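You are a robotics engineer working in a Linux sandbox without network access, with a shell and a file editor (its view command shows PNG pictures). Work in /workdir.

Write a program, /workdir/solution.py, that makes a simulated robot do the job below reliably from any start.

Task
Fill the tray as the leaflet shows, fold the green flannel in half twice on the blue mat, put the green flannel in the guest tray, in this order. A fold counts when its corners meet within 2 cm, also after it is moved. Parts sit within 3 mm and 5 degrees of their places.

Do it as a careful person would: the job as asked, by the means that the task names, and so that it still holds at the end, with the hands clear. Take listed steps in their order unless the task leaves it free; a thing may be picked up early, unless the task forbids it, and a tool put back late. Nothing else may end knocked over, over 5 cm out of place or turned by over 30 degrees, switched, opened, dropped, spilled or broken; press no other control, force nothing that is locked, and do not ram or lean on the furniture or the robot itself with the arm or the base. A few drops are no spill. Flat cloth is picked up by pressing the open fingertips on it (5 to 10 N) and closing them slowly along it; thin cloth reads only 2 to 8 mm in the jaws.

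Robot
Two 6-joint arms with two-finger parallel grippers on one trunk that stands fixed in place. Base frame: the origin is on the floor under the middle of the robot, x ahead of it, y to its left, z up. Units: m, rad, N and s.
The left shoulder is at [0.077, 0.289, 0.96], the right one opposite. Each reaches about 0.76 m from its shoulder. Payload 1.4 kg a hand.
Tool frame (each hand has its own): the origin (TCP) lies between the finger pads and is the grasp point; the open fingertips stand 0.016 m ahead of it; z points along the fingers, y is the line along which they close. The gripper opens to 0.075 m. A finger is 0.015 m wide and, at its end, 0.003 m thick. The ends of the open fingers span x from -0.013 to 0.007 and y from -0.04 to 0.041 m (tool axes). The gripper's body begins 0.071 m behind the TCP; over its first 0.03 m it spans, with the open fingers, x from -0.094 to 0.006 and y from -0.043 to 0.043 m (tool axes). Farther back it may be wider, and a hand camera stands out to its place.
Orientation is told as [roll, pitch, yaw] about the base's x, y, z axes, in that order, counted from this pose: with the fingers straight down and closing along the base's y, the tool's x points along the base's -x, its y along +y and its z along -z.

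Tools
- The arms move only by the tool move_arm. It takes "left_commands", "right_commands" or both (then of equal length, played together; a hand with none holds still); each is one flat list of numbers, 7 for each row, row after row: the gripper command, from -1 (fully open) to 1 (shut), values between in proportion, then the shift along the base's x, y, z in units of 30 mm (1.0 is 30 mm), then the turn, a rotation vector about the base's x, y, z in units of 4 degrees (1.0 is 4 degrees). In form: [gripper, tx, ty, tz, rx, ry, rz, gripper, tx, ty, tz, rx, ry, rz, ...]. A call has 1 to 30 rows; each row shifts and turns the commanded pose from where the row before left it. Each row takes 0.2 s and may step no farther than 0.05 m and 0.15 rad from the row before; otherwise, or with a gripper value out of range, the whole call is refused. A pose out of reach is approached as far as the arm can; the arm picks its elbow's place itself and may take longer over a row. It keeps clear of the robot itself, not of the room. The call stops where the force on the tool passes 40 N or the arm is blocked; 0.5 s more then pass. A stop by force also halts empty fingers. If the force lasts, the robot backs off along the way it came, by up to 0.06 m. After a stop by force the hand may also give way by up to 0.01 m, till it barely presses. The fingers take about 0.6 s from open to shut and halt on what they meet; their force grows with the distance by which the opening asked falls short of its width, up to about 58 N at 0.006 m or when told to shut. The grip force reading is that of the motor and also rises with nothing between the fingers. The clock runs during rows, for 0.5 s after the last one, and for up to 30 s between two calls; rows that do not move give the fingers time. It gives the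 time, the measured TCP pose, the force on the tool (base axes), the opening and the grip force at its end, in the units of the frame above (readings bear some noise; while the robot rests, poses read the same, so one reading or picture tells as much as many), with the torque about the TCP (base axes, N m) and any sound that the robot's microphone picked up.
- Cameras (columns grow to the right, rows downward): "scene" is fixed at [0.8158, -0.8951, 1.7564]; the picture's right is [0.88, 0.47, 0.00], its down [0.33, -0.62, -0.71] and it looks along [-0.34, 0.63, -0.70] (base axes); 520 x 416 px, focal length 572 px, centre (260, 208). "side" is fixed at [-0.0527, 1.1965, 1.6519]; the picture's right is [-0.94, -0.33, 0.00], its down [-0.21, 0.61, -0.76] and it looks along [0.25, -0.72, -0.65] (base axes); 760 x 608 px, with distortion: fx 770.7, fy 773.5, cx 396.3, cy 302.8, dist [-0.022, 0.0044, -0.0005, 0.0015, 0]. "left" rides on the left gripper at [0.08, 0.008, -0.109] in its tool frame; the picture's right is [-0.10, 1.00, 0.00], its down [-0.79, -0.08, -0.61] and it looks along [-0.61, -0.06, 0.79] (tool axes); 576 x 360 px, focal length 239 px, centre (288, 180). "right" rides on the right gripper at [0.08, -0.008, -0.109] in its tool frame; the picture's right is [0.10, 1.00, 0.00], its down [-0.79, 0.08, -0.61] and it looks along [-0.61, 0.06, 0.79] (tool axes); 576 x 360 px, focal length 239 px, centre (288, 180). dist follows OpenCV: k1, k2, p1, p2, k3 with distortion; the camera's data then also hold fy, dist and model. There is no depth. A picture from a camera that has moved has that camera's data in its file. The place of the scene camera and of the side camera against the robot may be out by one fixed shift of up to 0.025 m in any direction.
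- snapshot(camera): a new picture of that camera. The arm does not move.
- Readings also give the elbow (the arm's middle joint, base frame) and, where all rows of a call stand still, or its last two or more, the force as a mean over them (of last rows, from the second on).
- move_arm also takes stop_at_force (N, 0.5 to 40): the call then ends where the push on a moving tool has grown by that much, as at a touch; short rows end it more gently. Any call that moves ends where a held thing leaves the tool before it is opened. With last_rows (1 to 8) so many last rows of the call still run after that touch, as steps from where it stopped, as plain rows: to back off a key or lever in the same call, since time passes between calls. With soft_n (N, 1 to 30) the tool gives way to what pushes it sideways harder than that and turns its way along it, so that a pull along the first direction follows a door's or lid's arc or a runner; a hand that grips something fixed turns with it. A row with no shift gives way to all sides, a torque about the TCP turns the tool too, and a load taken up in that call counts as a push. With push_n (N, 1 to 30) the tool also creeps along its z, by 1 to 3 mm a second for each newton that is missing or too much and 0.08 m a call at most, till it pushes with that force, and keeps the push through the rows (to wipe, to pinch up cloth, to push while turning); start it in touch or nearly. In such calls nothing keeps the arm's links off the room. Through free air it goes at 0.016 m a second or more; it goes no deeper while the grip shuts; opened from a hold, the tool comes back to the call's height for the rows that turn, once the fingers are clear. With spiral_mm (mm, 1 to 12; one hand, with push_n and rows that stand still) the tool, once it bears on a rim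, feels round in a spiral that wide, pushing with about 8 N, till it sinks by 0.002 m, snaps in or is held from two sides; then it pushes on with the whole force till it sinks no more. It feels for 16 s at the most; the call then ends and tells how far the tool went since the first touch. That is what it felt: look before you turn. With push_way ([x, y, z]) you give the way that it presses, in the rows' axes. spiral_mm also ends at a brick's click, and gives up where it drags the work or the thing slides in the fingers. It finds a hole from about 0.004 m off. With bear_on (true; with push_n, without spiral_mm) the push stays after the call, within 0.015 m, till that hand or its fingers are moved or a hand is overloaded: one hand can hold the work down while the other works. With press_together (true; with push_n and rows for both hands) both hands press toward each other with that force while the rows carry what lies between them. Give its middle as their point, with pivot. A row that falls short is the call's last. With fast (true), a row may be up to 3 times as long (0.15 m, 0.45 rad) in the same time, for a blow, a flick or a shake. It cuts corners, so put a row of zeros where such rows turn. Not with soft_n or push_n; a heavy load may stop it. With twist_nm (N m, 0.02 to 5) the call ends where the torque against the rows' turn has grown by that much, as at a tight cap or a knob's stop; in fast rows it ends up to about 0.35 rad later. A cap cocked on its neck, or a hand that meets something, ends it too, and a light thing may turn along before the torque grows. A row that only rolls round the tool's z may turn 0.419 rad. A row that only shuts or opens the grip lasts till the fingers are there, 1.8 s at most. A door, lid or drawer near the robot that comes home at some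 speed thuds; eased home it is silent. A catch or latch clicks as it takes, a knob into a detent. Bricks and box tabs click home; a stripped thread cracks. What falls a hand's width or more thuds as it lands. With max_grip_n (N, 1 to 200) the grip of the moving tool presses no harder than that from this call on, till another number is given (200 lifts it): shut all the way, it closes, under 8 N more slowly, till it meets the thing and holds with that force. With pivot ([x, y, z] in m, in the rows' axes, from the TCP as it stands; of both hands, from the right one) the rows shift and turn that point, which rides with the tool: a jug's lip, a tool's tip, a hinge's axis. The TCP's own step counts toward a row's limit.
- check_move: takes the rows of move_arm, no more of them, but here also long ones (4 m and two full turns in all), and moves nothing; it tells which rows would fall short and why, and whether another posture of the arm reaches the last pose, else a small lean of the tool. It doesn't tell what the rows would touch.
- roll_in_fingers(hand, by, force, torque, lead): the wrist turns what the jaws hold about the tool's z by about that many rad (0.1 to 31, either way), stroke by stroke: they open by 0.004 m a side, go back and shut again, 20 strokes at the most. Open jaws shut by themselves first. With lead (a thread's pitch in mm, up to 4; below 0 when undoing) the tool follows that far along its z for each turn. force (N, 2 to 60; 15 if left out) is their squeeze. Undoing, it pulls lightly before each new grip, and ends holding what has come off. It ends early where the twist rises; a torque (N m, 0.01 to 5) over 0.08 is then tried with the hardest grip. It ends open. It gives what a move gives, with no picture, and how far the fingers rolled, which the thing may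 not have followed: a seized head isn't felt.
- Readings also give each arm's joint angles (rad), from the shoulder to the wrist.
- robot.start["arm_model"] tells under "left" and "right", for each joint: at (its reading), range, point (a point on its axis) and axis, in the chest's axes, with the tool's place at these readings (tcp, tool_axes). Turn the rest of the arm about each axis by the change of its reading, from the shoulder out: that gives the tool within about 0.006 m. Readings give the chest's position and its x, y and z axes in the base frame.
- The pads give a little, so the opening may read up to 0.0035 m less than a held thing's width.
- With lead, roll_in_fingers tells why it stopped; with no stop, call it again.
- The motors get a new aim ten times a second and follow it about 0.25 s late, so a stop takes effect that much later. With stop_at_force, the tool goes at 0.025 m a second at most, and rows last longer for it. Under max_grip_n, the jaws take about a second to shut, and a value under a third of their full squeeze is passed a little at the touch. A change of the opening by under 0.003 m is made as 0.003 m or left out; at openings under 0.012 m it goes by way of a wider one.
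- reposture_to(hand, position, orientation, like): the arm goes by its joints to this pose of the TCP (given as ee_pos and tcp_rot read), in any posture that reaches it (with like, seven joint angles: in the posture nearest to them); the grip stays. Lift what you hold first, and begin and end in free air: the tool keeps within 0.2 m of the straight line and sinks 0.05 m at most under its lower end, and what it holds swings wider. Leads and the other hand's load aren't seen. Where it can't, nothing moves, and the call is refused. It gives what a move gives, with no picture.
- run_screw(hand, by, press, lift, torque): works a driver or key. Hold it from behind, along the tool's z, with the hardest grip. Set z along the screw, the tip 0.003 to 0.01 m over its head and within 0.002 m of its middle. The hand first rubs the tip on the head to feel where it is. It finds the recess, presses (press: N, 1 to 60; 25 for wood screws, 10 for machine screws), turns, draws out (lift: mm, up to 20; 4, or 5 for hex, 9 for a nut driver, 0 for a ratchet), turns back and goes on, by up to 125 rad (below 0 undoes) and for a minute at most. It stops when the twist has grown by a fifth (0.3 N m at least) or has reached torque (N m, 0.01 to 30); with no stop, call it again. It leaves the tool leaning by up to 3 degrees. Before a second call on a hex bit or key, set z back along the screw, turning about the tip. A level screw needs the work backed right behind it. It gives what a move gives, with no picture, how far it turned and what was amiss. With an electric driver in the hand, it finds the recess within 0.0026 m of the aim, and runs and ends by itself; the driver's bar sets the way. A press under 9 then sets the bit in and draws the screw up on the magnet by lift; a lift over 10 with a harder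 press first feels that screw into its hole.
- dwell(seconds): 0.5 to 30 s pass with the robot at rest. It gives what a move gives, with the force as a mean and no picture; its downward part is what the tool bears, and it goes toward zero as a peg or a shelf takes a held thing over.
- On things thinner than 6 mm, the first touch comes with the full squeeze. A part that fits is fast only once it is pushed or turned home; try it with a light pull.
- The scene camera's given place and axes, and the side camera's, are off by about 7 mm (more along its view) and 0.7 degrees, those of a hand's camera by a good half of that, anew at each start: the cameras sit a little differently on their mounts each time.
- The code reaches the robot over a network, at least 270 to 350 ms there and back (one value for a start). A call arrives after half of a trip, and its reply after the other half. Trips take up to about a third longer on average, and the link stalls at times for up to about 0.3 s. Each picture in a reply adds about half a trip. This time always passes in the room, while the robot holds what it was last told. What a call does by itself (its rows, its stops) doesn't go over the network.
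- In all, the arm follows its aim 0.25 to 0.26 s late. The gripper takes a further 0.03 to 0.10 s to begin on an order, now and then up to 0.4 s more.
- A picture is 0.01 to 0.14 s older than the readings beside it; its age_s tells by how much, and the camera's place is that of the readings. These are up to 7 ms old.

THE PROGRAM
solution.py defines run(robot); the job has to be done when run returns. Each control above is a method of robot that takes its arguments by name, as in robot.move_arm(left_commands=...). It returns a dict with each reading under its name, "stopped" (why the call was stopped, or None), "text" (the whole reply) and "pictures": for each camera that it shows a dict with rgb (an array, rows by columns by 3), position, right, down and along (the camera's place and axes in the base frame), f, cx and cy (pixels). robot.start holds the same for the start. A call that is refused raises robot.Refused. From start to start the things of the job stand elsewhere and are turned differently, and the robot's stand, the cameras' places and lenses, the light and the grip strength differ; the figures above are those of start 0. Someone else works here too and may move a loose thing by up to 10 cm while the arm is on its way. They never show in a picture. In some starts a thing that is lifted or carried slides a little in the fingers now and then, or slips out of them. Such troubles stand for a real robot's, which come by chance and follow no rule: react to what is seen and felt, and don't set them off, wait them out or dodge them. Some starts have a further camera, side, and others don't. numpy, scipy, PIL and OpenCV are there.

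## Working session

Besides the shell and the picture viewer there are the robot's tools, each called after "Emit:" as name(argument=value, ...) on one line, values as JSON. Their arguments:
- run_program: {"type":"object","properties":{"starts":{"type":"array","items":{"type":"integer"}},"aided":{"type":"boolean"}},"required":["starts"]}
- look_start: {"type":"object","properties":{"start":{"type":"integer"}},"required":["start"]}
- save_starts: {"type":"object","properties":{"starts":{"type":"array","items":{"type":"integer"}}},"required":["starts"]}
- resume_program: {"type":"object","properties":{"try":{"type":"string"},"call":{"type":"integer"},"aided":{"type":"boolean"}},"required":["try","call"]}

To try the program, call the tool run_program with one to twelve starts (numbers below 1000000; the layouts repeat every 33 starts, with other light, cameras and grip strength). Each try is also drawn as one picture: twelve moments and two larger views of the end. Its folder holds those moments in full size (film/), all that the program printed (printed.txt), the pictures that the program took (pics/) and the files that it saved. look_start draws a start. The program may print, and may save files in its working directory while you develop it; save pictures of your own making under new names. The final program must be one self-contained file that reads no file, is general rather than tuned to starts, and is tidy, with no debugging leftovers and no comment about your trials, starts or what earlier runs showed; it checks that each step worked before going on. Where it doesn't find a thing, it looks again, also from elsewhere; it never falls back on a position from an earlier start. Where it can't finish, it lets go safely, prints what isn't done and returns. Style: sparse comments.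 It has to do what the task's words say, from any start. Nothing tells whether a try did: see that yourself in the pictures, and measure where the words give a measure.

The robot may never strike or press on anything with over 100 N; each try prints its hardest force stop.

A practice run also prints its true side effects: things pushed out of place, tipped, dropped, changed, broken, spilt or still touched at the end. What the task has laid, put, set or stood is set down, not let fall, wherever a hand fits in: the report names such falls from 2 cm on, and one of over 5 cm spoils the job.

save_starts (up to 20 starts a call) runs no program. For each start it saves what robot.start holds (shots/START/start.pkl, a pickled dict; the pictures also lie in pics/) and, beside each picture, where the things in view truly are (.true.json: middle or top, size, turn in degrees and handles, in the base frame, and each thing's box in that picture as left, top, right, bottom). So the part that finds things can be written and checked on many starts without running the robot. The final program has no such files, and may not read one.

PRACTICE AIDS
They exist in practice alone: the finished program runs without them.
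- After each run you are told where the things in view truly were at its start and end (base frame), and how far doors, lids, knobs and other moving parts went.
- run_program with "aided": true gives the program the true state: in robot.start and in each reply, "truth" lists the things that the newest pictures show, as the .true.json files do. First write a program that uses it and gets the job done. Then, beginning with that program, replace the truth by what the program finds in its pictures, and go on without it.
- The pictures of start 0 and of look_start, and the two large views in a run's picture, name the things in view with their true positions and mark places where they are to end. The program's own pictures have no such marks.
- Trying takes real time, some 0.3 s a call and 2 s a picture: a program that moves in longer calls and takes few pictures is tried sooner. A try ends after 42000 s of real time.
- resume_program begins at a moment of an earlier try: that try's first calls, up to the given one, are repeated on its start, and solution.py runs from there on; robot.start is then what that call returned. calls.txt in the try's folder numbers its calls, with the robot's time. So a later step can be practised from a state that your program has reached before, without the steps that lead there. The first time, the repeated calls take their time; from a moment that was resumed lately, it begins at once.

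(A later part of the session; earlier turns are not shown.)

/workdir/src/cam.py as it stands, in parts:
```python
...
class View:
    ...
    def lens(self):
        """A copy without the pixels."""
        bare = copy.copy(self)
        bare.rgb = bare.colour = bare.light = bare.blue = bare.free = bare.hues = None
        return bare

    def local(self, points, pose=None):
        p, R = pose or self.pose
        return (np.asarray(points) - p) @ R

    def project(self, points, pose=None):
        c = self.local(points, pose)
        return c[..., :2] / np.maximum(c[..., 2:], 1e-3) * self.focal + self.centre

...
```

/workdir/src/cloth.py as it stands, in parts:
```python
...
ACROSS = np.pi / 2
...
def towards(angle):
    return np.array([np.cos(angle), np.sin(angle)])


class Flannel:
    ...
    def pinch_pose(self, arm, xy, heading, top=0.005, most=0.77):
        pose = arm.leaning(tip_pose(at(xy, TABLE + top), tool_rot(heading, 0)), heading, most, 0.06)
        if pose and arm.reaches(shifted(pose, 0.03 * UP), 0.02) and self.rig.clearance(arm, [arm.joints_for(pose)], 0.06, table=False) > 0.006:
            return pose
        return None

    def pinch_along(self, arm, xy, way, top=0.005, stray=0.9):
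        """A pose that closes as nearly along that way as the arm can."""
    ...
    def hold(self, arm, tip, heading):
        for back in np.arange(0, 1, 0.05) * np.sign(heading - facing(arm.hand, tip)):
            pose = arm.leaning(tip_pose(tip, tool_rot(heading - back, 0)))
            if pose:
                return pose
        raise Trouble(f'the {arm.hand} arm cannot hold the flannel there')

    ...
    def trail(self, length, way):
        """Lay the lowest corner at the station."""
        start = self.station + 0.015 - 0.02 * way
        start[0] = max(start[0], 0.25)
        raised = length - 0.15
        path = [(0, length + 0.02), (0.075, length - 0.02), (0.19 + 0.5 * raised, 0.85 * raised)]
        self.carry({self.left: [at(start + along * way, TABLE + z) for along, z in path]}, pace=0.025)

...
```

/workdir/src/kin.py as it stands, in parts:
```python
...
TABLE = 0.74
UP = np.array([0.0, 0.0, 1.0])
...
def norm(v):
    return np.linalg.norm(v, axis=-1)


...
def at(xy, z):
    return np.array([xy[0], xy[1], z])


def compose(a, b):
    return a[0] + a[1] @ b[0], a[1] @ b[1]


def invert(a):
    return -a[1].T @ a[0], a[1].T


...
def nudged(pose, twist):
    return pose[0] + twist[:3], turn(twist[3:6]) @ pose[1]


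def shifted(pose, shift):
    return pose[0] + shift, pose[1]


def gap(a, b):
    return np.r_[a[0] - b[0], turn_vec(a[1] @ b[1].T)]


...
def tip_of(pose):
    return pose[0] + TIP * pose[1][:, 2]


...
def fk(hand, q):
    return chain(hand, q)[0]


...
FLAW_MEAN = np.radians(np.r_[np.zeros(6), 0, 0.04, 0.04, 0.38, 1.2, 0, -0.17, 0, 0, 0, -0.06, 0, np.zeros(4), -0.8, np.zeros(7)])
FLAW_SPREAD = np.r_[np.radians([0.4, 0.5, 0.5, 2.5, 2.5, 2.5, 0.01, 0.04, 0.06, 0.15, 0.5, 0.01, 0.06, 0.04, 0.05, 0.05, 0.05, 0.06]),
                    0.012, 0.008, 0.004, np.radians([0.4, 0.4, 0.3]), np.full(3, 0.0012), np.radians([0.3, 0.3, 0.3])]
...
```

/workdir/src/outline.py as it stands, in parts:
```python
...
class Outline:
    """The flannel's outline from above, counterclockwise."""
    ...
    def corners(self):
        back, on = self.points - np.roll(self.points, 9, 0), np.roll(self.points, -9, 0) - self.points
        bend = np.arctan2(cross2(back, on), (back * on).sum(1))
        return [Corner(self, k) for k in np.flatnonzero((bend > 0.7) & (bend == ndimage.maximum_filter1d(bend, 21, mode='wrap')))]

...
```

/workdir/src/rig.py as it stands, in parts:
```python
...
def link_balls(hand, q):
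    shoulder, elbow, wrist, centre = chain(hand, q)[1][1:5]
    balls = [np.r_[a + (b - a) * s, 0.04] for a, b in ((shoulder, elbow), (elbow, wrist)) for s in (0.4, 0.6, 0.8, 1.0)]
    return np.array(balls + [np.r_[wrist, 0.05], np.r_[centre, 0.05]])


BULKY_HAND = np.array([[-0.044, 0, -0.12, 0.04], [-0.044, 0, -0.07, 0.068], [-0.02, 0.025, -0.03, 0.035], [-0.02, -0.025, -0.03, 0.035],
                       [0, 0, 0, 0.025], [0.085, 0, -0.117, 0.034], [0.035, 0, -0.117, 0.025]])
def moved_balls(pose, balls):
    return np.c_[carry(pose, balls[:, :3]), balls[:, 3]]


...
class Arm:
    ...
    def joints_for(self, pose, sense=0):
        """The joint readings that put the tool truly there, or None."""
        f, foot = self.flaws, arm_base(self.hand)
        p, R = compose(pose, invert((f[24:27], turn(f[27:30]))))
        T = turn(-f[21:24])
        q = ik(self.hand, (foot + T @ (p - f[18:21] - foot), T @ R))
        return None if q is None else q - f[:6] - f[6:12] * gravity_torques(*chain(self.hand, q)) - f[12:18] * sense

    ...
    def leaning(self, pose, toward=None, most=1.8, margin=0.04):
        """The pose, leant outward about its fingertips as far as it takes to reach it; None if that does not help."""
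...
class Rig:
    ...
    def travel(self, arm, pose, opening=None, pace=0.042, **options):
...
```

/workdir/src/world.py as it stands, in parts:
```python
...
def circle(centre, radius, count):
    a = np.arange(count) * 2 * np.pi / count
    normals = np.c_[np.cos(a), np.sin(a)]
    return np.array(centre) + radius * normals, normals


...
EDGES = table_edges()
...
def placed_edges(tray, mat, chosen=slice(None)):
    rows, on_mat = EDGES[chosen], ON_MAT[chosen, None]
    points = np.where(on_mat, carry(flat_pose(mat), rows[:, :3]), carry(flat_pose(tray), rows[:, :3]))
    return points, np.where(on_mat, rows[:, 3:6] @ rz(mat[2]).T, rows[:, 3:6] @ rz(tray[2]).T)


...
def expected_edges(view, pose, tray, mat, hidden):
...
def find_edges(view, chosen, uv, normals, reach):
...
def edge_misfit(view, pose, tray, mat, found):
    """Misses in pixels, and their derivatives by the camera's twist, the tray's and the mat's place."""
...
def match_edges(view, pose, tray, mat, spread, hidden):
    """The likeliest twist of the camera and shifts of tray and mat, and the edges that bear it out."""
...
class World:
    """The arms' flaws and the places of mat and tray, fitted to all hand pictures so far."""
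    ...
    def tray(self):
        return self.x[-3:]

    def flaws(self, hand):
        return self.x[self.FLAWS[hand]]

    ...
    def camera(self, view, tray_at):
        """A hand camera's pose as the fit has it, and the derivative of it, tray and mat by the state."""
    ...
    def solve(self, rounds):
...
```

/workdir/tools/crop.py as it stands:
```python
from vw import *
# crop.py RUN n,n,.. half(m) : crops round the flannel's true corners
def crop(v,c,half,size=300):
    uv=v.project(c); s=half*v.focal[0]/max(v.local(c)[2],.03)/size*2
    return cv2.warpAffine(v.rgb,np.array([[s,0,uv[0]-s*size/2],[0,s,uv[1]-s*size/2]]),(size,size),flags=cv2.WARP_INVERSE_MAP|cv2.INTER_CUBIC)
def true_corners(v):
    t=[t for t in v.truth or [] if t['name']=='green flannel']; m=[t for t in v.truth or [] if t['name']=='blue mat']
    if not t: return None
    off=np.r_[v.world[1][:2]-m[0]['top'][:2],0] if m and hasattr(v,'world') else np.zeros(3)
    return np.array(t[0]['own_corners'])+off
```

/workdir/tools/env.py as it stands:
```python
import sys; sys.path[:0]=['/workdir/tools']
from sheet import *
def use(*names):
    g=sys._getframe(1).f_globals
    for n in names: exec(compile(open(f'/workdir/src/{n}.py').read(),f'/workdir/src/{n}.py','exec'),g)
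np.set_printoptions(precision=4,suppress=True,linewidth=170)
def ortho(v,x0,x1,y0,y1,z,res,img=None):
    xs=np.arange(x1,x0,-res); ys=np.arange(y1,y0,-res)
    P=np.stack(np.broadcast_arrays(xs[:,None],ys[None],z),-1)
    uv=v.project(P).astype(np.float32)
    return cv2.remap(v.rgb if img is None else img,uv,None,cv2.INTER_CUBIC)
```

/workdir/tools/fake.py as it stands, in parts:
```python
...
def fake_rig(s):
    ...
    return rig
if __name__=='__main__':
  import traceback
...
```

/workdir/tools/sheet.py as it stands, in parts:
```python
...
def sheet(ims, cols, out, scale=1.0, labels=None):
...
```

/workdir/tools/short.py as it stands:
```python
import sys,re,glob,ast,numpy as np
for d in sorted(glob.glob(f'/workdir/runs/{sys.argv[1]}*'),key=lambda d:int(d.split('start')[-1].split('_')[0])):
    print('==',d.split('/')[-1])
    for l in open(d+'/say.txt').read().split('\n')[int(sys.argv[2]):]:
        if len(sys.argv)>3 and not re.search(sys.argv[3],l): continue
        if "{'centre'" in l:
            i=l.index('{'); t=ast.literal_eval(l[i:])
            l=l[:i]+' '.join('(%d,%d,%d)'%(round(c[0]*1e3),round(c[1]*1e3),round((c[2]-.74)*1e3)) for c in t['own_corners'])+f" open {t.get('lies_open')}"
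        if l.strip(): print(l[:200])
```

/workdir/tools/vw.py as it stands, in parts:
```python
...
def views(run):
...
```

View /workdir/v/a.png

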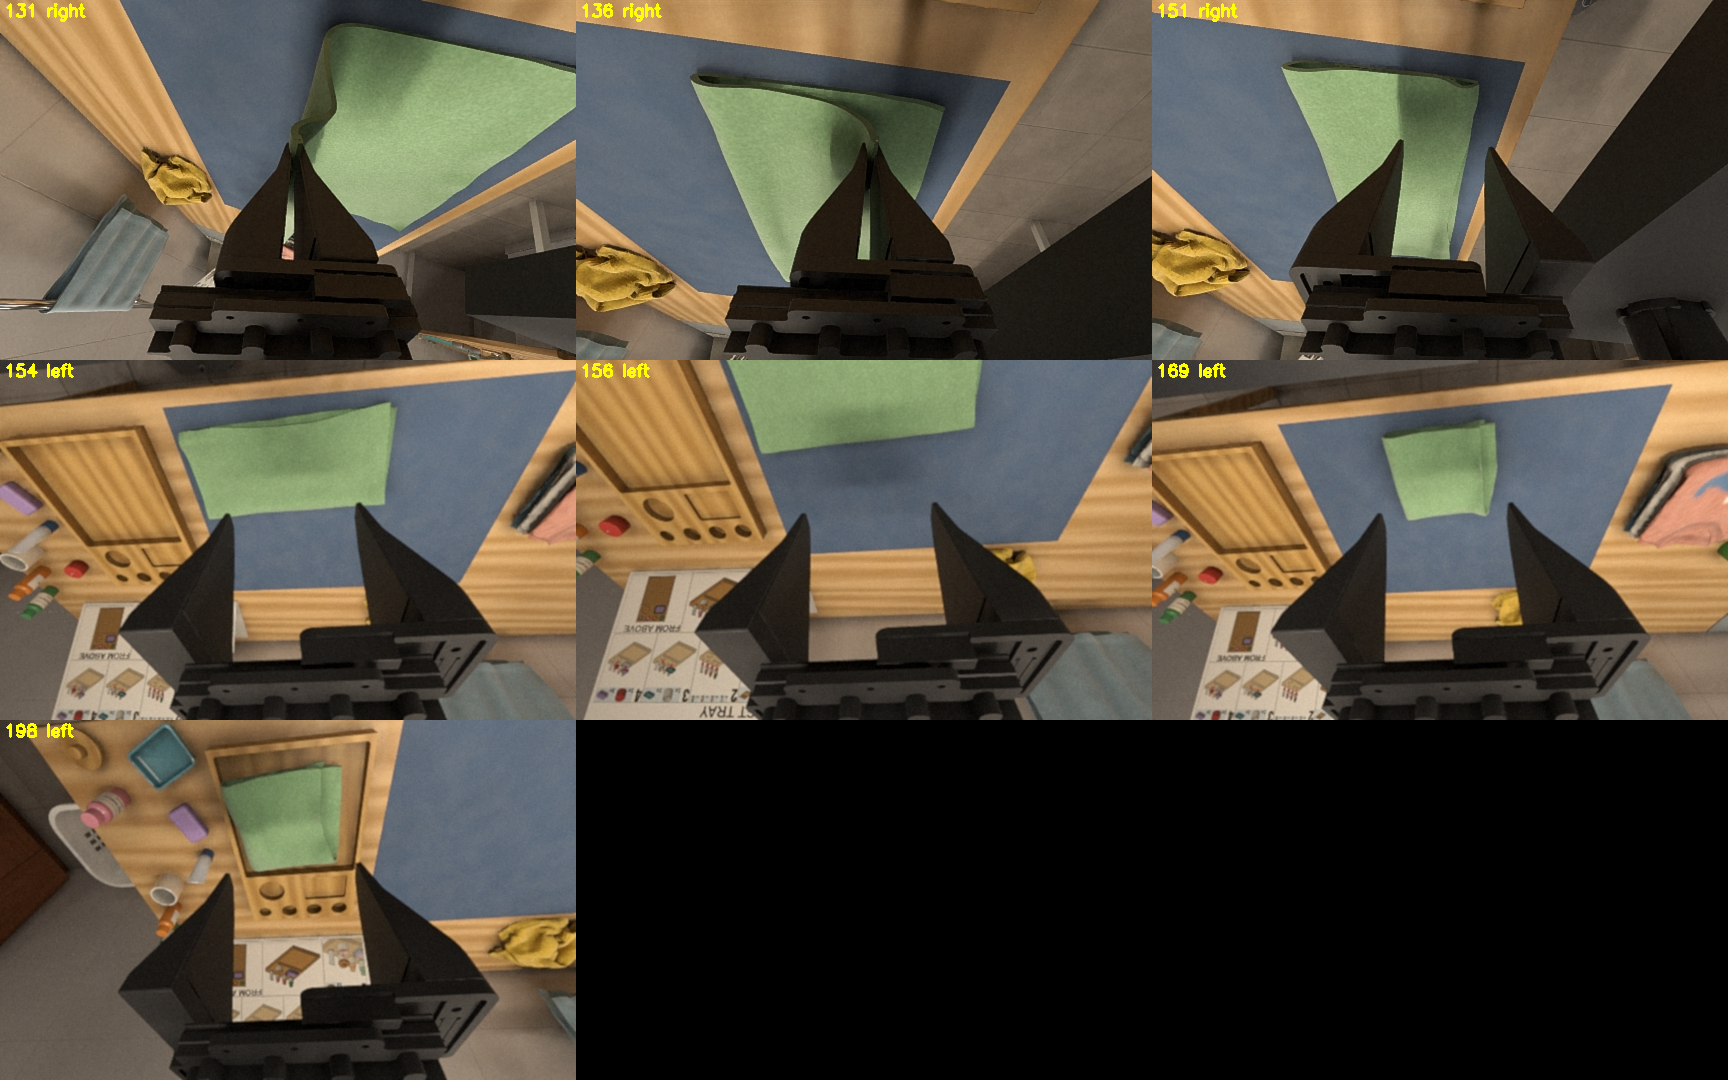

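```bash
cd /workdir/tools; cat > r1.py <<'E'
from fake import *
from vw import views
# arm-to-arm gaps at the events of run 019
def armgap(rig):
    L,R=rig.arms['left'],rig.arms['right']
    names=['up']*4+['fore']*4+['wrist','centre']
    A=np.vstack([moved_balls(L.pose, BULKY_HAND), link_balls('left',L.q)]);B=np.vstack([moved_balls(R.pose, BULKY_HAND), link_balls('right',R.q)])
    d=norm(A[:,None,:3]-B[None,:,:3])-A[:,None,3]-B[None,:,3]; i,j=np.unravel_index(d.argmin(),d.shape)
    n=['h%d'%k for k in range(7)]+names
    return round(d.min(),3),n[i],n[j]
for s,length,ns in ((11,.33,(40,)),(18,.24,(40,)),(0,.321,(40,)),(1,.318,(40,))):
    rig=fake_rig(s); f=Flannel(rig); L,R=f.left,f.right
    V={v.n:v for v in views(f'019_start{s}')}
    rig.travel(L,f.hold(L,at(f.station+[.04,.06],TABLE+.47),.3)); f.trail(length,towards(.6))
    R.q=V[40].state[1]; R.read=R.aim=fk('right',R.q)
    print(s,'hover',armgap(rig),tip_of(L.pose),tip_of(R.pose))
    tip,inw={11:([.2502,.3164],[.733,.68]),18:([.3135,.122],[.9,.434]),0:([.3291,.2592],[.6745,.738]),1:([.3746,.1885],[.734,.679])}[s]
    p=f.pinch_along(R,np.array(tip)+.022*np.array(inw),np.array(inw)); h=R.leaning(shifted(p,.07*UP)); R.q=R.joints_for(h); R.read=R.aim=fk('right',R.q)
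    print('   above',armgap(rig))
E
python3 r1.py
cat > r2.py <<'E'
from fake import *
seen=set()
for s in (31,5,27,8,15,11,18,1,0):
    rig=fake_rig(s); f=Flannel(rig); R=f.right; c=f.mat_corner
    print('start',s,c.round(3),'tray',rig.world.tray[:2])
    for dy in np.arange(.12,-.021,-.02):
        row=''
        for dx in np.arange(0,.2,.02):
            hs=[h for h in (ACROSS+.3,ACROSS,ACROSS-.2,ACROSS-.4,ACROSS-.6) if f.pinch_pose(R,c+[dx,dy],h)]
            row+=' '+''.join('x' if any(abs(h-k)<1e-6 for h in hs) else '.' for k in (ACROSS+.3,ACROSS,ACROSS-.2,ACROSS-.4,ACROSS-.6))
        print('%5.2f'%dy,row)
E
python3 r2.py | head -56
```

```text
11 hover (np.float64(0.034), 'up', 'h1') [0.4996 0.4088 0.893 ] [0.2459 0.2453 0.8406]
start 31 [0.27  0.245] tray [0.455 0.1  ]
 0.12  ..... ..... ..... ..... ..... ..... ..... ..... ..... .....
 0.10  ..... ..... ..... ..... ..... ..... ..... ..... ..... .....
 0.08  ..xxx ...xx ..... ..... ..... ..... ..... ..... ..... .....
 0.06  .xxxx ..xxx ...xx ....x ..... ..... ..... ..... ..... .....
 0.04  xxxxx xxxxx xxxxx .xxxx .x..x ..x.. ..... ..... ..... .....
 0.02  xxxxx xxxxx xxxxx xxxxx .xxxx .xxxx ..xx. ...xx ..... .....
-0.00  .xxx. xxx.. xxx.. .xx.. .xx.. .xx.. .x... ..... ..... .....
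-0.02  x.... x.... ..... ..... ..... ..... ..... ..... ..... .....
start 5 [0.32  0.195] tray [0.505 0.05 ]
 0.12  ..xxx ..... ..... ..... ..... ..... ..... ..... ..... .....
 0.10  ..xxx ..xxx ...xx ..... ..... ..... ..... ..... ..... .....
 0.08  .xxxx ..xxx ...xx ....x ..... ..... ..... ..... ..... .....
 0.06  xxxxx xxxxx .xxxx .xxxx ....x ..x.. ..... ..... ..... .....
 0.04  xxxxx xxxxx xxxxx .xxxx .xxxx .xxxx ..xx. ....x ..... .....
 0.02  xxxxx xxxxx xxxxx xxxxx .xxxx .xxxx .xxxx ..xxx ...xx .....
-0.00  xxxx. xxxx. xxxx. .xx.. .xx.. .xx.. .xx.. ..... ..... .....
-0.02  x.... x.... ..... ..... ..... ..... ..... ..... ..... .....
start 27 [0.22  0.245] tray [0.405 0.1  ]
 0.12  ..... ..... ..... ..... ..... ..... ..... ..... ..... .....
 0.10  ..... ...x. ..... ..... ..... ..... ..... ..... ..... .....
 0.08  ..... ..xx. ...xx ....x ..... ..... ..... ..... ..... .....
 0.06  ..... xxxx. xxxxx .xxxx .xx.x .xx.. ..xx. ..... ..... .....
 0.04  ..... xxxx. xxxxx xxxxx xxxxx .xxxx .xxx. ..xxx ...xx .....
 0.02  ..... xxxx. xxxxx xxxxx xxxxx xxxxx xxxxx .xxxx .xxxx ..xxx
-0.00  ..... xx... xxxx. xxx.. .xx.. .xx.. .xx.. .xx.. .x... .x...
-0.02  ..... ..... ..... ..... ..... ..... ..... ..... ..... .....
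start 8 [0.27  0.195] tray [0.455 0.05 ]
 0.12  ..xxx ..xxx ...xx ..... ..... ..... ..... ..... ..... .....
 0.10  .xxxx .xxxx ..xxx ....x ..... ..... ..... ..... ..... .....
 0.08  xxxxx xxxxx .xxxx .xxxx ..xxx ..... ..... ..... ..... .....
 0.06  xxxxx xxxxx xxxxx xxxxx xxxxx .xxxx .xxxx ..xx. ...x. .....
 0.04  xxxxx ..xxx xxxxx xxxxx xxxxx xxxxx .xxxx .xxxx ..xxx ...xx
 0.02  xxxxx x.xxx xxxxx xxxxx xxxxx xxxxx xxxxx .xxxx .xxxx ..xxx
-0.00  xxxxx xxxxx xxx.. xxxx. xxx.. .xxx. .xx.. .xx.. .xx.. .x...
-0.02  xx... xx... ..... ..... ..... ..... ..... ..... ..... .....
start 15 [0.17  0.245] tray [0.355 0.1  ]
 0.12  ..... ..... ..... ..... ..... ..... ..... ..... ..... .....
 0.10  ..... ..... ..... ..... ..... ..... ..... ..... ..... .....
 0.08  ..... ..... ..... ..xx. ....x ..... ..... ..... ..... .....
 0.06  ..... ..... ..... .xxx. xxxxx xxxxx .xxx. .xxx. ..xx. ...x.
 0.04  ..... ..... ..... .xx.. xxxx. xxxxx xxxxx xxxxx .xxxx .xxxx
 0.02  ..... ..... ..... .xx.. xxxx. xxxxx xxxxx xxxxx .xxxx .xxxx
-0.00  ..... ..... ..... .xx.. xxxx. .xxx. .xx.. .xx.. .xx.. .xx..
-0.02  ..... ..... ..... ..... ..... ..... ..... ..... ..... .....
start 11 [0.17  0.195] tray [0.355 0.05 ]
 0.12  ..... ..... ..... .xxx. .xxxx ...xx ....x ....x ..... .....
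 0.10  ..... ..... ..... .xxx. xxxxx .xxxx .xxxx ..xxx ..... .....
 0.08  ..... ..... ..... .xx.. xxxx. xxxxx xxxxx .xxxx .xxxx ..xxx
 0.06  ..... ..... ..... .x... xxxx. xxxxx xxxxx xxxxx .xxxx .xxxx
 0.04  ..... ..... ..... .xx.. xxx.. xxxxx ..xxx xxxxx xxxxx xxxxx
 0.02  ..... ..... ..... .xx.. .xxx. xxxxx x.xxx xxxxx xxxxx xxxxx
-0.00  ..... ..... ..... .xxx. xxxxx xxxxx xxxxx xxx.. xxxx. xxx..
-0.02  ..... ..... ..... .x... .x... .x... .x... ..... ..... .....
start 18 [0.22  0.045] tray [ 0.405 -0.1  ]
 0.12  ..x.. .xxxx xxxxx xxxxx .xxxx .xxxx xxxxx xxxxx xx.xx xxxxxTraceback (most recent call last):
  File "/workdir/tools/r1.py", line 18, in <module>
    p=f.pinch_along(R,np.array(tip)+.022*np.array(inw),np.array(inw)); h=R.leaning(shifted(p,.07*UP)); R.q=R.joints_for(h); R.read=R.aim=fk('right',R.q)
  File "/workdir/src/cloth.py", line 42, in pinch_along
    raise Trouble(f'the {arm.hand} hand cannot pinch the flannel where it lies')
fake.Trouble: the right hand cannot pinch the flannel where it lies
```

```bash
cd /workdir/tools; python3 short.py 017 0 | cut -c1-150; python3 - <<'E'
import sys; sys.path.insert(0,'/workdir/tools')
from crop import *
use('outline')
import types
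for run,ns in (('015_start10',(105,130,131,135,136,140,141,150,151,154,156)),):
    V={v.n:v for v in views(run)}
    for n in ns:
        if n not in V: continue
        v=V[n]; T=true_corners(v)
        if T is None: print(n,'no truth'); continue
        for h in (.005,):
            o=Outline(types.SimpleNamespace(mat=v.world[1]),[v],h)
            print(n,v.camera,[( ((c.tip-T[norm(T[:,:2]-c.tip).argmin(),:2])*1000).round().tolist(), round((T[norm(T[:,:2]-c.tip).argmin(),2]-TABLE)*1e3),round(np.degrees(c.angle)),round(c.blunt*1e3),round(c.bent*1e3,1)) for c in o.corners() if c.seen and norm(T[:,:2]-c.tip).min()<.03])
E
```

```text
== 017_start10
[161 356s] pinch left lean 0.00 depth 11 [ 2. -2.  5.] [1. 2. 5.] f 0.5 10.0 9.8 open 0.0089
[164 360s] top (238,456,10) (248,317,120) (253,300,122) (246,465,10) open 0.3
[165 360s]     0.0068 [-69.  -4.   8.] [-64. -21.  10.] tips [0.3068 0.3162 0.8523]
[168 364s] over (238,456,10) (245,412,74) (247,400,66) (246,465,10) open 0.27
[169 364s]     0.0066 [-71.   1.  17.] [-69. -11.   9.] tips [0.3054 0.4061 0.7972]
[172 368s] down (238,456,10) (244,429,57) (247,413,50) (246,465,11) open 0.26
[173 368s]     0.0066 [-71.   6.  21.] [-68. -10.  14.] tips [0.3043 0.4184 0.7759]
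[176 372s] open (238,456,10) (243,467,21) (244,446,22) (246,465,10) open 0.26
[177 372s]     0.0351 [-72.  44. -15.] [-71.  23. -14.] tips [0.3039 0.4187 0.776 ]
[177 372s] Traceback (most recent call last):
  File "solution.py", line 1132, in run
    try: _run(Spy(robot))
         ~~~~^^^^^^^^^^^^
  File "solution.py", line 1091, in run
    go((length - 0.02, 0.036, 1.05), pace=0.01); status('out')
    ~~^^^^^^^^^^^^^^^^^^^^^^^^^^^^^^^^^^^^^^^^^
  File "solution.py", line 1084, in go
    def go(*pts, **kw): rig.line(L, *[P(*p) for p in pts], **kw)
                        ~~~~~~~~^^^^^^^^^^^^^^^^^^^^^^^^^^^^^^^^
  File "solution.py", line 759, in line
    return self.follow({arm.hand: poses}, pace, grips, **options)
           ~~~~~~~~~~~^^^^^^^^^^^^^^^^^^^^^^^^^^^^^^^^^^^^^^^^^^^
  File "solution.py", line 755, in follow
    return self.send({hand: [self.arms[hand].command_for(row[hand]) for row in rows] for hand in paths}, grips, rest, **options)
                             ~~~~~~~~~~~~~~~~~~~~~~~~~~~^^^^^^^^^^^
  File "solution.py", line 704, in command_for
    raise Trouble(f'the {self.hand} arm does not reach there')
<run_path>.Trouble: the left arm does not reach there
[177 372s] cpu 0.712507167
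105 left [([0.0, -3.0], 3, 96, 4, np.float64(0.4)), ([4.0, 1.0], 3, 93, 6, np.float64(0.6))]
130 left [([-3.0, 2.0], 13, 92, 2, np.float64(0.4))]
131 right [([10.0, -9.0], 108, 109, 2, np.float64(1.3)), ([1.0, 11.0], 13, 78, 1, np.float64(1.7))]
135 left [([-1.0, 3.0], 13, 93, 2, np.float64(0.5))]
136 right [([9.0, 1.0], 9, 94, 3, np.float64(0.4))]
140 left []
141 right [([-10.0, -0.0], 18, 79, 8, np.float64(2.8))]
150 left [([-1.0, 3.0], 9, 85, 10, np.float64(0.9))]
151 right [([8.0, 1.0], 10, 91, 4, np.float64(0.2))]
154 left [([-0.0, -9.0], 10, 86, 8, np.float64(0.5)), ([-5.0, 1.0], 10, 89, 8, np.float64(0.5))]
156 left []
```

```bash
cd /workdir/tools; cat >> crop.py <<'E'
def overlay(v,scale=1.5):
    im=cv2.resize(v.rgb,None,fx=scale,fy=scale,interpolation=cv2.INTER_CUBIC)
    P=placed_edges(*v.world)[0]; P=P[v.local(P)[:,2]>.03]
    for u in v.project(P): cv2.circle(im,tuple(np.round((u+.5)*scale-.5).astype(int).tolist()),1,(255,0,0),-1)
    T=true_corners(v)
    if T is not None:
        for u in v.project(T): cv2.drawMarker(im,tuple(np.round((u+.5)*scale-.5).astype(int).tolist()),(255,255,0),cv2.MARKER_CROSS,9)
    return im
E
python3 - <<'E'
import sys; sys.path.insert(0,'/workdir/tools')
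from crop import *
V={v.n:v for v in views('015_start10')}
ns=(135,136,150,151)
for n in ns: print(n,V[n].world,[t['top'] for t in V[n].truth if t['name']=='blue mat'])
sheet([overlay(V[n],1.3) for n in ns],2,'/workdir/v/a.png',1,ns)
E
```

```text
135 (array([ 0.3945, -0.0044, -0.0049]), array([ 0.4212,  0.421 , -0.0041])) [[0.43, 0.425, 0.74]]
136 (array([ 0.3945, -0.0044, -0.0049]), array([ 0.4212,  0.421 , -0.0041])) [[0.43, 0.425, 0.74]]
150 (array([ 0.3944, -0.0045, -0.0049]), array([ 0.4212,  0.4209, -0.0041])) [[0.43, 0.425, 0.74]]
151 (array([ 0.3944, -0.0045, -0.0049]), array([ 0.4212,  0.4209, -0.0041])) [[0.43, 0.425, 0.74]]
```

View /workdir/v/a.png

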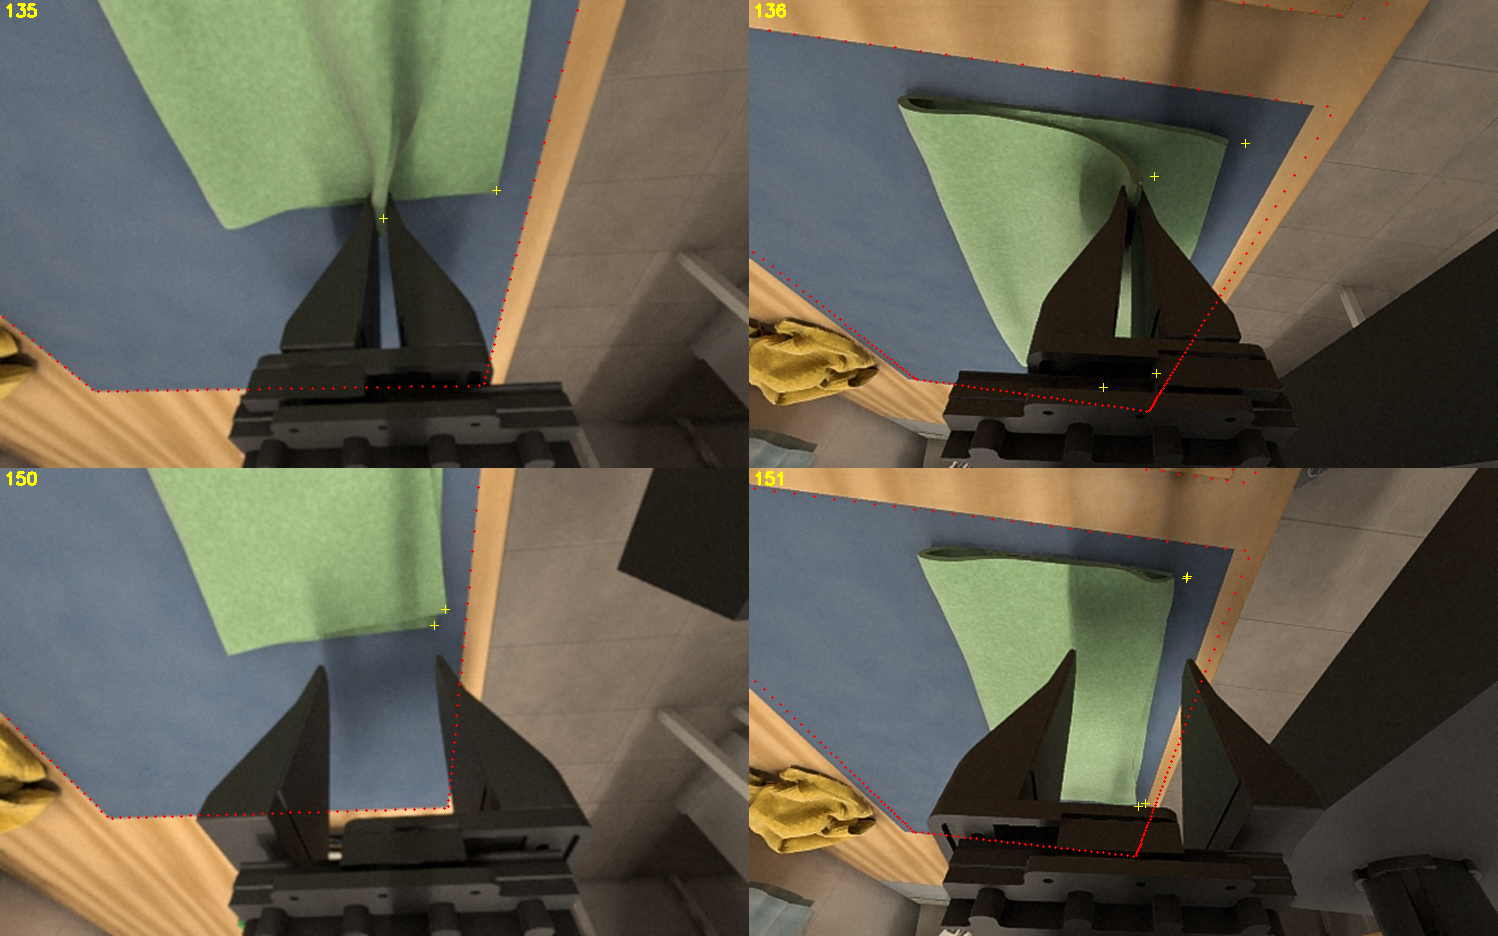

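```bash
cd /workdir/tools; cat > r3.py <<'E'
from crop import *
def wide(v):
    sp=np.diag(np.r_[[.007]*3,[.012]*3,[1e-5]*6]**2)
    hid=np.zeros(len(EDGES),bool)
    seen0=expected_edges(v,v.pose,*v.world,hid); 
    if len(seen0[0])<25: return None
    f0=find_edges(v,*seen0,2); m0=(np.abs(edge_misfit(v,v.pose,*v.world,f0)[0])<.6).sum()
    m=match_edges(v,v.pose,*v.world,sp,hid)
    if m is None: return None
    x=m[0]; tip=tip_of(v.tool); new=tip_of(compose(nudged(v.pose,x),invert(v.mount)))
    return m0,len(m[3]),len(m[2]),((new-tip)*1000).round(1)
if __name__=='__main__':
  for run in sys.argv[1:]:
    print(run)
    for v in views(run):
        if v.camera=='right': print('  ',v.n,v.camera,tip_of(v.tool).round(2),v.state[1].round(1),wide(v))
E
python3 r3.py 019_start0 019_start1 019_start11 019_start31 019_start5 015_start10 011_start10 2>&1 | sed 's/np.int64//g; s/array//g' | cut -c1-150
```

```text
019_start0
   17 right [ 0.39 -0.    0.96] [0.7 0.6 1.  1.3 1.6 0. ] ((441), 441, 442, ([ 0.1, -0. , -0. ]))
   19 right [ 0.44 -0.02  0.92] [ 0.7  0.8  0.9  1.2  1.7 -0.5] ((398), 398, 398, ([ 0.1, -0.1,  0. ]))
   21 right [0.42 0.02 0.91] [0.7 0.8 0.8 1.3 1.5 0.6] ((380), 380, 386, ([-0.1,  0. , -0. ]))
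   23 right [ 0.45 -0.04  0.88] [0.6 0.4 1.7 0.5 1.6 0.1] ((395), 395, 398, ([-0.,  0., -0.]))
   36 right [0.19 0.07 1.01] [ 1.4 -0.1  2.   0.4  2.1  0.5] ((194), 194, 197, ([ 0.1,  0.1, -0.6]))
   40 right [0.32 0.2  0.84] [ 1.1  1.1  0.6  1.1  1.4 -0.4] ((73), 75, 97, ([0.1, 0.6, 0. ]))
   50 right [0.53 0.22 0.85] [ 0.9  1.2  0.6  0.4  1.6 -0.6] ((76), 76, 93, ([-0.1,  1.2, -0.1]))
019_start1
   17 right [ 0.43 -0.09  0.95] [0.5 0.5 1.1 1.2 1.6 0. ] ((432), 432, 434, ([ 0.,  0., -0.]))
   19 right [ 0.49 -0.12  0.92] [ 0.5  0.7  1.   1.2  1.6 -0.5] ((436), 437, 437, ([ 0. , -0.1,  0. ]))
   21 right [ 0.46 -0.07  0.91] [0.4 0.7 1.  1.2 1.5 0.5] ((343), 343, 348, ([-0.1, -0. , -0. ]))
   23 right [ 0.49 -0.13  0.88] [0.4 0.4 1.7 0.5 1.6 0. ] ((372), 372, 377, ([ 0.1, -0.1, -0.1]))
   36 right [ 0.21 -0.    1.01] [ 1.4 -0.4  2.2  0.5  2.1  0.5] ((209), 210, 216, ([-0.1, -0.2, -0.5]))
   40 right [0.37 0.1  0.84] [ 0.9  1.1  0.6  1.3  1.5 -0.6] ((46), 46, 62, ([-0.1, -0. ,  0.1]))
   50 right [0.57 0.12 0.86] [ 0.7  1.2  0.6  0.6  1.6 -0.8] ((48), 48, 56, ([-0.,  0., -0.]))
019_start11
   17 right [0.32 0.03 0.96] [ 0.9  0.5  1.2  1.2  1.6 -0. ] ((443), 443, 444, ([ 0., -0., -0.]))
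   19 right [0.36 0.02 0.92] [ 0.9  0.6  1.2  1.1  1.6 -0.5] ((389), 389, 390, ([0.1, 0.2, 0. ]))
   21 right [0.33 0.06 0.91] [0.8 0.7 1.1 1.2 1.5 0.5] ((390), 390, 407, ([-0.1,  0. ,  0. ]))
   23 right [ 0.36 -0.    0.88] [0.8 0.3 1.9 0.4 1.5 0. ] ((430), 432, 481, ([-0. ,  0. , -0.1]))
   36 right [0.14 0.1  1.01] [ 1.6 -0.1  2.   0.4  2.1  0.4] ((92), 92, 148, ([-0.3, -0.3,  0.2]))
   40 right [0.25 0.24 0.84] [ 1.2  1.1  0.7  0.9  1.4 -0.3] ((69), 69, 104, ([-0. ,  0.1, -0. ]))
   50 right [0.46 0.27 0.85] [ 1.   1.2  0.6  0.4  1.6 -0.6] ((74), 74, 98, ([ 0.1,  0.7, -0.3]))
019_start31
   17 right [0.37 0.07 0.95] [ 0.9  0.7  0.9  1.2  1.6 -0. ] ((452), 452, 453, ([-0.1, -0. , -0. ]))
   19 right [0.42 0.05 0.91] [ 0.9  0.8  1.   1.   1.7 -0.5] ((413), 413, 415, ([-0.1,  0.1, -0. ]))
   21 right [0.41 0.09 0.9 ] [0.7 0.9 0.8 1.1 1.4 0.5] ((368), 369, 374, ([-0.2, -0. , -0. ]))
   23 right [0.46 0.05 0.88] [ 0.7  0.7  1.2  0.7  1.6 -0. ] ((405), 406, 410, ([-0.,  0., -0.]))
   36 right [0.16 0.11 1.01] [ 1.5 -0.   1.9  0.4  2.   0.4] ((243), 243, 252, ([-0.2, -0.2,  0.2]))
   40 right [0.27 0.25 0.84] [ 1.2  1.1  0.7  0.9  1.4 -0.4] ((82), 82, 109, ([ 0. , -0. ,  0.2]))
019_start5
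   17 right [0.44 0.05 0.95] [ 0.7  0.8  0.8  1.2  1.6 -0. ] ((451), 451, 453, ([-0., -0., -0.]))
   19 right [0.48 0.02 0.9 ] [ 0.7  0.8  0.9  1.1  1.7 -0.4] ((398), 398, 400, ([ 0., -0.,  0.]))
   21 right [0.46 0.05 0.9 ] [0.6 0.9 0.8 1.1 1.4 0.6] ((342), 346, 349, ([-0.5, -0.1,  0.2]))
   23 right [0.51 0.01 0.88] [0.6 0.8 1.1 0.8 1.6 0.1] ((378), 382, 387, ([-0.2, -0. ,  0.1]))
   36 right [0.2  0.08 1.01] [ 1.4 -0.1  2.   0.4  2.   0.5] ((266), 267, 291, ([-0.4,  0.4,  0.2]))
   40 right [0.33 0.21 0.84] [ 1.   1.2  0.6  1.1  1.4 -0.4] ((90), 90, 114, ([ 0.1, -0.1,  0.3]))
015_start10
   116 right [0.27 0.15 0.74] [ 1.2  1.3  0.7  1.1  1.5 -0.4] ((12), 39, 57, ([-10.1,  -0.2,   1.8]))
   119 right [0.28 0.16 0.74] [ 1.2  1.3  0.7  1.1  1.5 -0.4] ((39), 64, 80, ([-5.5, -0.3,  0.9]))
   121 right [0.27 0.16 0.75] [ 1.2  1.3  0.6  1.1  1.5 -0.4] ((27), 62, 69, ([-7.8, -1.2,  2.4]))
   126 right [0.23 0.18 1.04] [ 1.3  0.7  0.7  1.2  1.5 -0.2] ((71), 71, 98, ([ 0.2, -0.1, -0. ]))
   131 right [0.43 0.18 0.85] [ 1.   1.1  0.7  0.8  1.5 -0.5] ((6), 85, 85, ([-11.4,   1.1,  -1.3]))
   136 right [0.3  0.18 0.77] [ 1.2  1.2  0.6  1.   1.5 -0.3] ((16), 67, 67, ([-8.8, -0.6,  0.8]))
   141 right [0.28 0.17 0.76] [ 1.2  1.3  0.6  1.1  1.5 -0.3] ((10), 57, 57, ([-13.2,  -0.5,   0.7]))
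   146 right [0.28 0.17 0.76] [ 1.2  1.3  0.6  1.1  1.5 -0.3] ((13), 43, 53, ([-3.3,  1.9, -5.1]))
   151 right [0.27 0.17 0.82] [ 1.2  1.1  0.6  1.1  1.5 -0.3] ((2), 77, 77, ([-9.6,  0.7,  0.2]))
011_start10
   15 right [ 0.35 -0.01  0.97] [0.8 0.7 0.9 1.4 1.6 0. ] ((408), 408, 408, ([0.1, 0. , 0. ]))
   17 right [ 0.39 -0.03  0.91] [ 0.8  0.6  1.3  1.   1.6 -0.4] ((362), 362, 362, ([ 0.2,  0.2, -0. ]))
   19 right [0.36 0.01 0.91] [0.7 0.6 1.2 1.1 1.5 0.6] ((364), 365, 373, ([-0.2,  0.1,  0.1]))
   21 right [ 0.39 -0.05  0.88] [0.7 0.2 1.9 0.4 1.5 0.1] ((384), 383, 387, ([-0. ,  0.2, -0.1]))
   35 right [0.27 0.18 0.85] [1.2 0.6 1.5 0.3 1.5 0.1] ((102), 102, 104, ([ 0.1, -0. ,  0.3]))
   39 right [0.28 0.22 0.74] [1.2 1.2 0.9 0.6 1.5 0.1] ((50), 51, 51, ([ 0.2, -0.2,  0.5]))
   41 right [0.28 0.22 0.74] [1.2 1.2 0.9 0.6 1.5 0.1] ((35), 55, 55, ([ 0.6, -0.6,  1.8]))
```

```bash
cd /workdir/tools; cat > r4.py <<'E'
from r3 import *
for run in ('011_start10','015_start10'):
  for v in views(run):
    if v.camera=='right':
        g=gap(v.state[0],fk('right',v.state[1]))
        raw=compose(v.state[0],v.mount)
        print(v.n,(g*1000).round(1),v.state[2].round(1),'corr',(gap(v.tool,v.state[0])*1000).round(1), (v.mount[0]*1000).round(1))
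E
python3 r4.py; cat ../runs/015_start10/say.txt | head -5 | cut -c1-200; python3 - <<'E'
import sys; sys.path.insert(0,'/workdir/tools')
from crop import *
V={v.n:v for v in views('015_start10')}
ns=(126,131)
sheet([overlay(V[n],1.3) for n in ns],2,'/workdir/v/a.png',1,ns)
E
```

```text
15 [ 0.1  0.1 -0.1 -0.5 -0.7 -0. ] [ 1.  1. -1.  1. -1.  1.] corr [  0.3 -19.7  -4.1 -97.3  16.8  70.1] [  74.1  -10.6 -110.2]
17 [-0.2 -0.2  0.1  0.7  0.   0. ] [-1. -1.  1. -1.  1. -1.] corr [  -0.8  -17.5   -5.  -101.4   18.7   68.3] [  74.1  -10.6 -110.2]
19 [-0.1 -0.1  0.4  1.1 -0.5  0.9] [-1.  1. -1.  1. -1.  1.] corr [ -4.3 -18.8  -8.6 -95.9  14.6  67.7] [  74.1  -10.6 -110.2]
21 [ 0.2  0.3  0.8  1.7 -1.6 -0.2] [-1. -1.  1. -1.  1. -1.] corr [  -3.5  -17.7  -12.6 -111.8   15.4   47.5] [  74.1  -10.6 -110.2]
35 [ 0.2  0.2 -0.   1.5 -0.2  0.6] [ 1.  1. -1. -1. -1.  1.] corr [  10.2  -21.2  -17.5 -117.7  -49.1   39.1] [  74.1  -10.6 -110.2]
39 [-0.1 -0.5 -0.7 -1.7  0.7 -1.6] [ 1.  1.  1. -1. -1.  1.] corr [  11.7  -24.2  -13.6 -111.   -41.    55.9] [  74.1  -10.6 -110.2]
41 [-0.4  0.1  0.4  0.1  0.1  0.3] [ 1.  1.  1. -1. -1.  1.] corr [  11.5  -23.6  -14.1 -111.6  -41.7   54.9] [  74.1  -10.6 -110.2]
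116 [ 0.3  0.  -0.4 -0.4 -1.9 -0.6] [ 1. -1.  1. -1. -1.  1.] corr [ 12.  -22.   -6.4 -97.9 -22.4  74.7] [  74.1  -10.6 -110.2]
119 [-0.8 -0.3 -0.6 -1.9  0.   0.8] [-1.  0. -0. -1.  1.  0.] corr [   9.5  -22.6   -7.4 -103.3  -20.4   76.4] [  74.1  -10.6 -110.2]
121 [-0.6 -0.2 -0.5 -1.9 -0.8  1.3] [-1.  1. -1.  1. -1. -1.] corr [   9.5  -22.5   -7.1 -101.9  -21.9   76.7] [  74.1  -10.6 -110.2]
126 [-0.6  0.4 -0.1 -0.1  0.2  1.2] [ 1. -1.  1.  1.  1.  1.] corr [  10.3  -17.3  -16.5 -112.9  -59.1   44. ] [  74.1  -10.6 -110.2]
131 [-0.1 -0.7 -1.3 -1.9  2.  -1.2] [-1.  1.  1. -1.  1. -1.] corr [   4.4  -18.7  -14.1 -119.3  -20.5   49.4] [  74.1  -10.6 -110.2]
136 [-1.1  0.4 -1.2 -0.9  0.2  2. ] [ 1.   1.  -1.   1.  -0.7  1. ] corr [  10.4  -23.3   -9.9 -108.9  -27.5   66.9] [  74.1  -10.6 -110.2]
141 [-0.1  0.2 -0.2 -0.1 -0.6  0.3] [ 1.  1. -1.  1. -1.  1.] corr [  11.   -23.4   -8.5 -106.1  -25.5   70.6] [  74.1  -10.6 -110.2]
146 [ 0.   0.4  0.4  1.1 -1.6  0. ] [ 1.  1. -1.  1. -1.  1.] corr [  11.   -23.3   -8.3 -104.8  -24.8   71.3] [  74.1  -10.6 -110.2]
151 [ 0.3 -1.  -1.5 -3.6  0.4 -0.7] [ 1. -1.  1.  1. -1.  1.] corr [  10.6  -22.4   -9.5 -106.3  -29.3   68.4] [  74.1  -10.6 -110.2]
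[70 169s] resync [-0.5     0.     -3.3    10.1711  8.0962  3.    ]
[71 170s] resync [0.1 0.3 0.1 0.  0.  0. ]
[71 170s] mat corner 0.21154078608637775 0.14088639475609793
[71 170s] start {'centre': [0.39, 0.328, 0.744], 'own_corners': [[0.208, 0.454, 0.744], [0.265, 0.159, 0.743], [0.554, 0.189, 0.743], [0.522, 0.503, 0.744]], 'top_z': 0.763, 'lies_open': 0.94}
[75 186s] pinch left lean 0.00 depth 25 [2. 1. 3.] [-4.  2.  3.] f 0.9 8.5 7.9 open 0.0057
```

View /workdir/v/a.png

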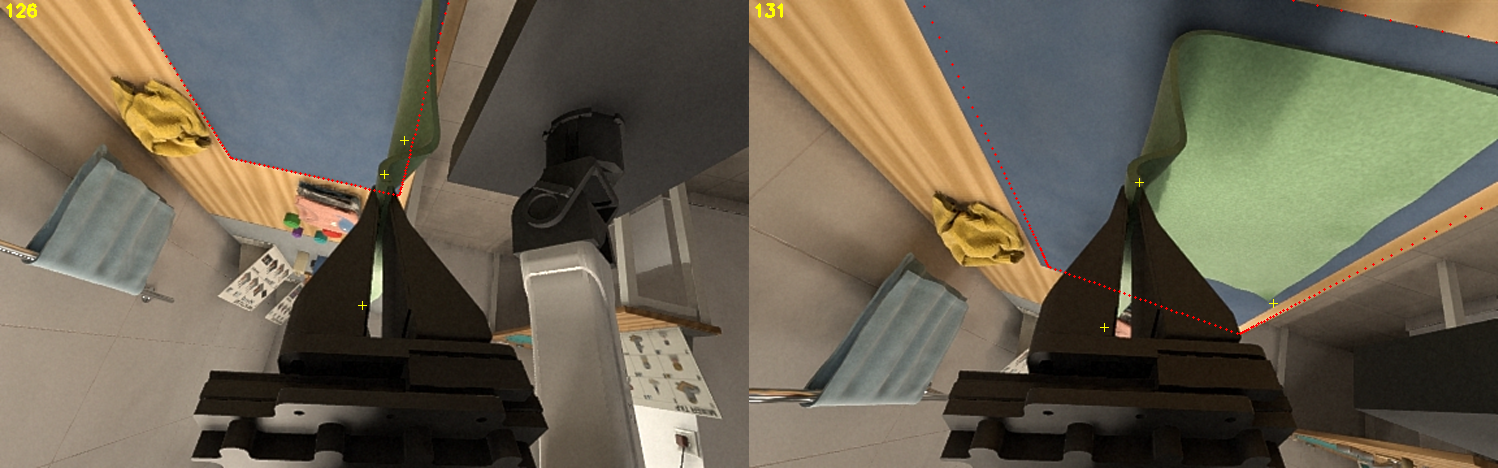

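```bash
cd /workdir/tools; cat > r5.py <<'E'
from crop import *
def wide_sight(W,v):
    sp=np.diag(np.r_[[.007]*3,[.012]*3,[1e-5]*6]**2)
    m=match_edges(v,v.pose,*v.world,sp,np.zeros(len(EDGES),bool))
    if m and len(m[3])>25:
        W.sightings.append([v.lens(),m[1],63,nudged(v.pose,m[0])]); return True
V=[v for r in ('011_start10','015_start10') for v in views(r) if v.camera=='right']
V=[v for v in V if v.n not in (116,119,146)]
W=World(*V[-1].world); V=[v for v in V if wide_sight(W,v)]
poses=[s[3] for s in W.sightings]
for jit in (.01,.003,.001,.0005):
    World.JITTER=np.diag(np.repeat([jit,jit*2.4],3)**2)
    for s,p in zip(W.sightings,poses):
        if jit==.01: s[3]=gap(p,W.camera(s[0],63)[0])
    W.solve(6)
    print(jit); 
    if jit in(.01,.0005):
      for s in W.sightings:
        miss=edge_misfit(s[0],nudged(W.camera(s[0],63)[0],s[3]),W.tray,W.mat,s[1])[0]
        print('  ',s[0].n,(s[3]*1000).round(1),np.median(np.abs(miss)).round(2))
f=W.flaws('right'); print(((f-FLAW_MEAN)/FLAW_SPREAD).round(1))
E
python3 r5.py
```

```text
0.01
   15 [ 0.6 -1.  -1.1 -1.1  0.   0.4] 0.08
   17 [ 2.4 -0.7 -1.5 -2.2 -0.9 -3.2] 0.1
   19 [ 1.2 -0.3 -0.9 -0.5 -0.3 -2.6] 0.08
   21 [ 1.8  0.2 -2.3 -2.1 -1.1 -4.5] 0.09
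   35 [ 3.8  1.3 -0.6 -2.7 -4.4 -1. ] 0.05
   39 [ 4.8  1.   0.7 -0.9 -3.8 -0.6] 0.03
   41 [ 5.   1.   1.7  0.1 -5.5 -0.2] 0.04
   121 [-2.2 -1.5  1.9 -3.5  3.4  1.6] 0.06
   126 [ 3.5 -0.2 -1.3 -2.2 -6.1 -2. ] 0.04
   131 [-5.1 -0.  -1.  -1.5  4.5  3.5] 0.04
   136 [-3.6 -0.4  0.7 -3.3  3.2  5.2] 0.04
   141 [-7.2 -0.3  0.8 -3.2  5.7  9.5] 0.05
   151 [-4.3  0.8 -0.3 -2.8  3.1  8.5] 0.04
0.003
0.001
0.0005
   15 [-0.1 -0.2  0.3 -0.1 -0.3 -0.1] 0.1
   17 [ 0.3  0.1 -0.2  0.1 -0.7 -0.2] 0.11
   19 [-0.   0.   0.5  0.7 -0.4 -0.4] 0.13
   21 [-0.2 -0.1 -0.5 -0.5  0.8  0. ] 0.12
   35 [ 0.  -0.1  0.2  0.2 -0.4 -0.1] 0.08
   39 [ 0.1 -0.  -0.  -0.  -0.1 -0.3] 0.1
   41 [ 0.   0.4  0.1  0.2 -0.1  0.2] 0.06
   121 [-0.  -0.5 -0.  -0.3  0.   0.1] 1.68
   126 [ 0.1  0.   0.1  0.3 -0.4 -0.2] 0.1
   131 [-0.   0.2  0.1  0.3  0.  -0. ] 6.62
   136 [-0.2  0.2 -0.5 -1.2  1.2  0.8] 0.45
   141 [-0.  -0.1 -0.1 -0.1 -0.   0.1] 2.88
   151 [-0.   0.1  0.   0.1 -0.   0.1] 3.33
[-0.1  0.2  0.5  1.6  0.9 -1.9  0.   1.   0.3 -0.4 -0.2 -0.   1.1 -0.8 -1.   1.2  0.4 -0.3  0.1  0.  -0.4  0.4 -0.1 -0.1  0.6  0.3  0.6 -0.6  0.2 -0.3]
```

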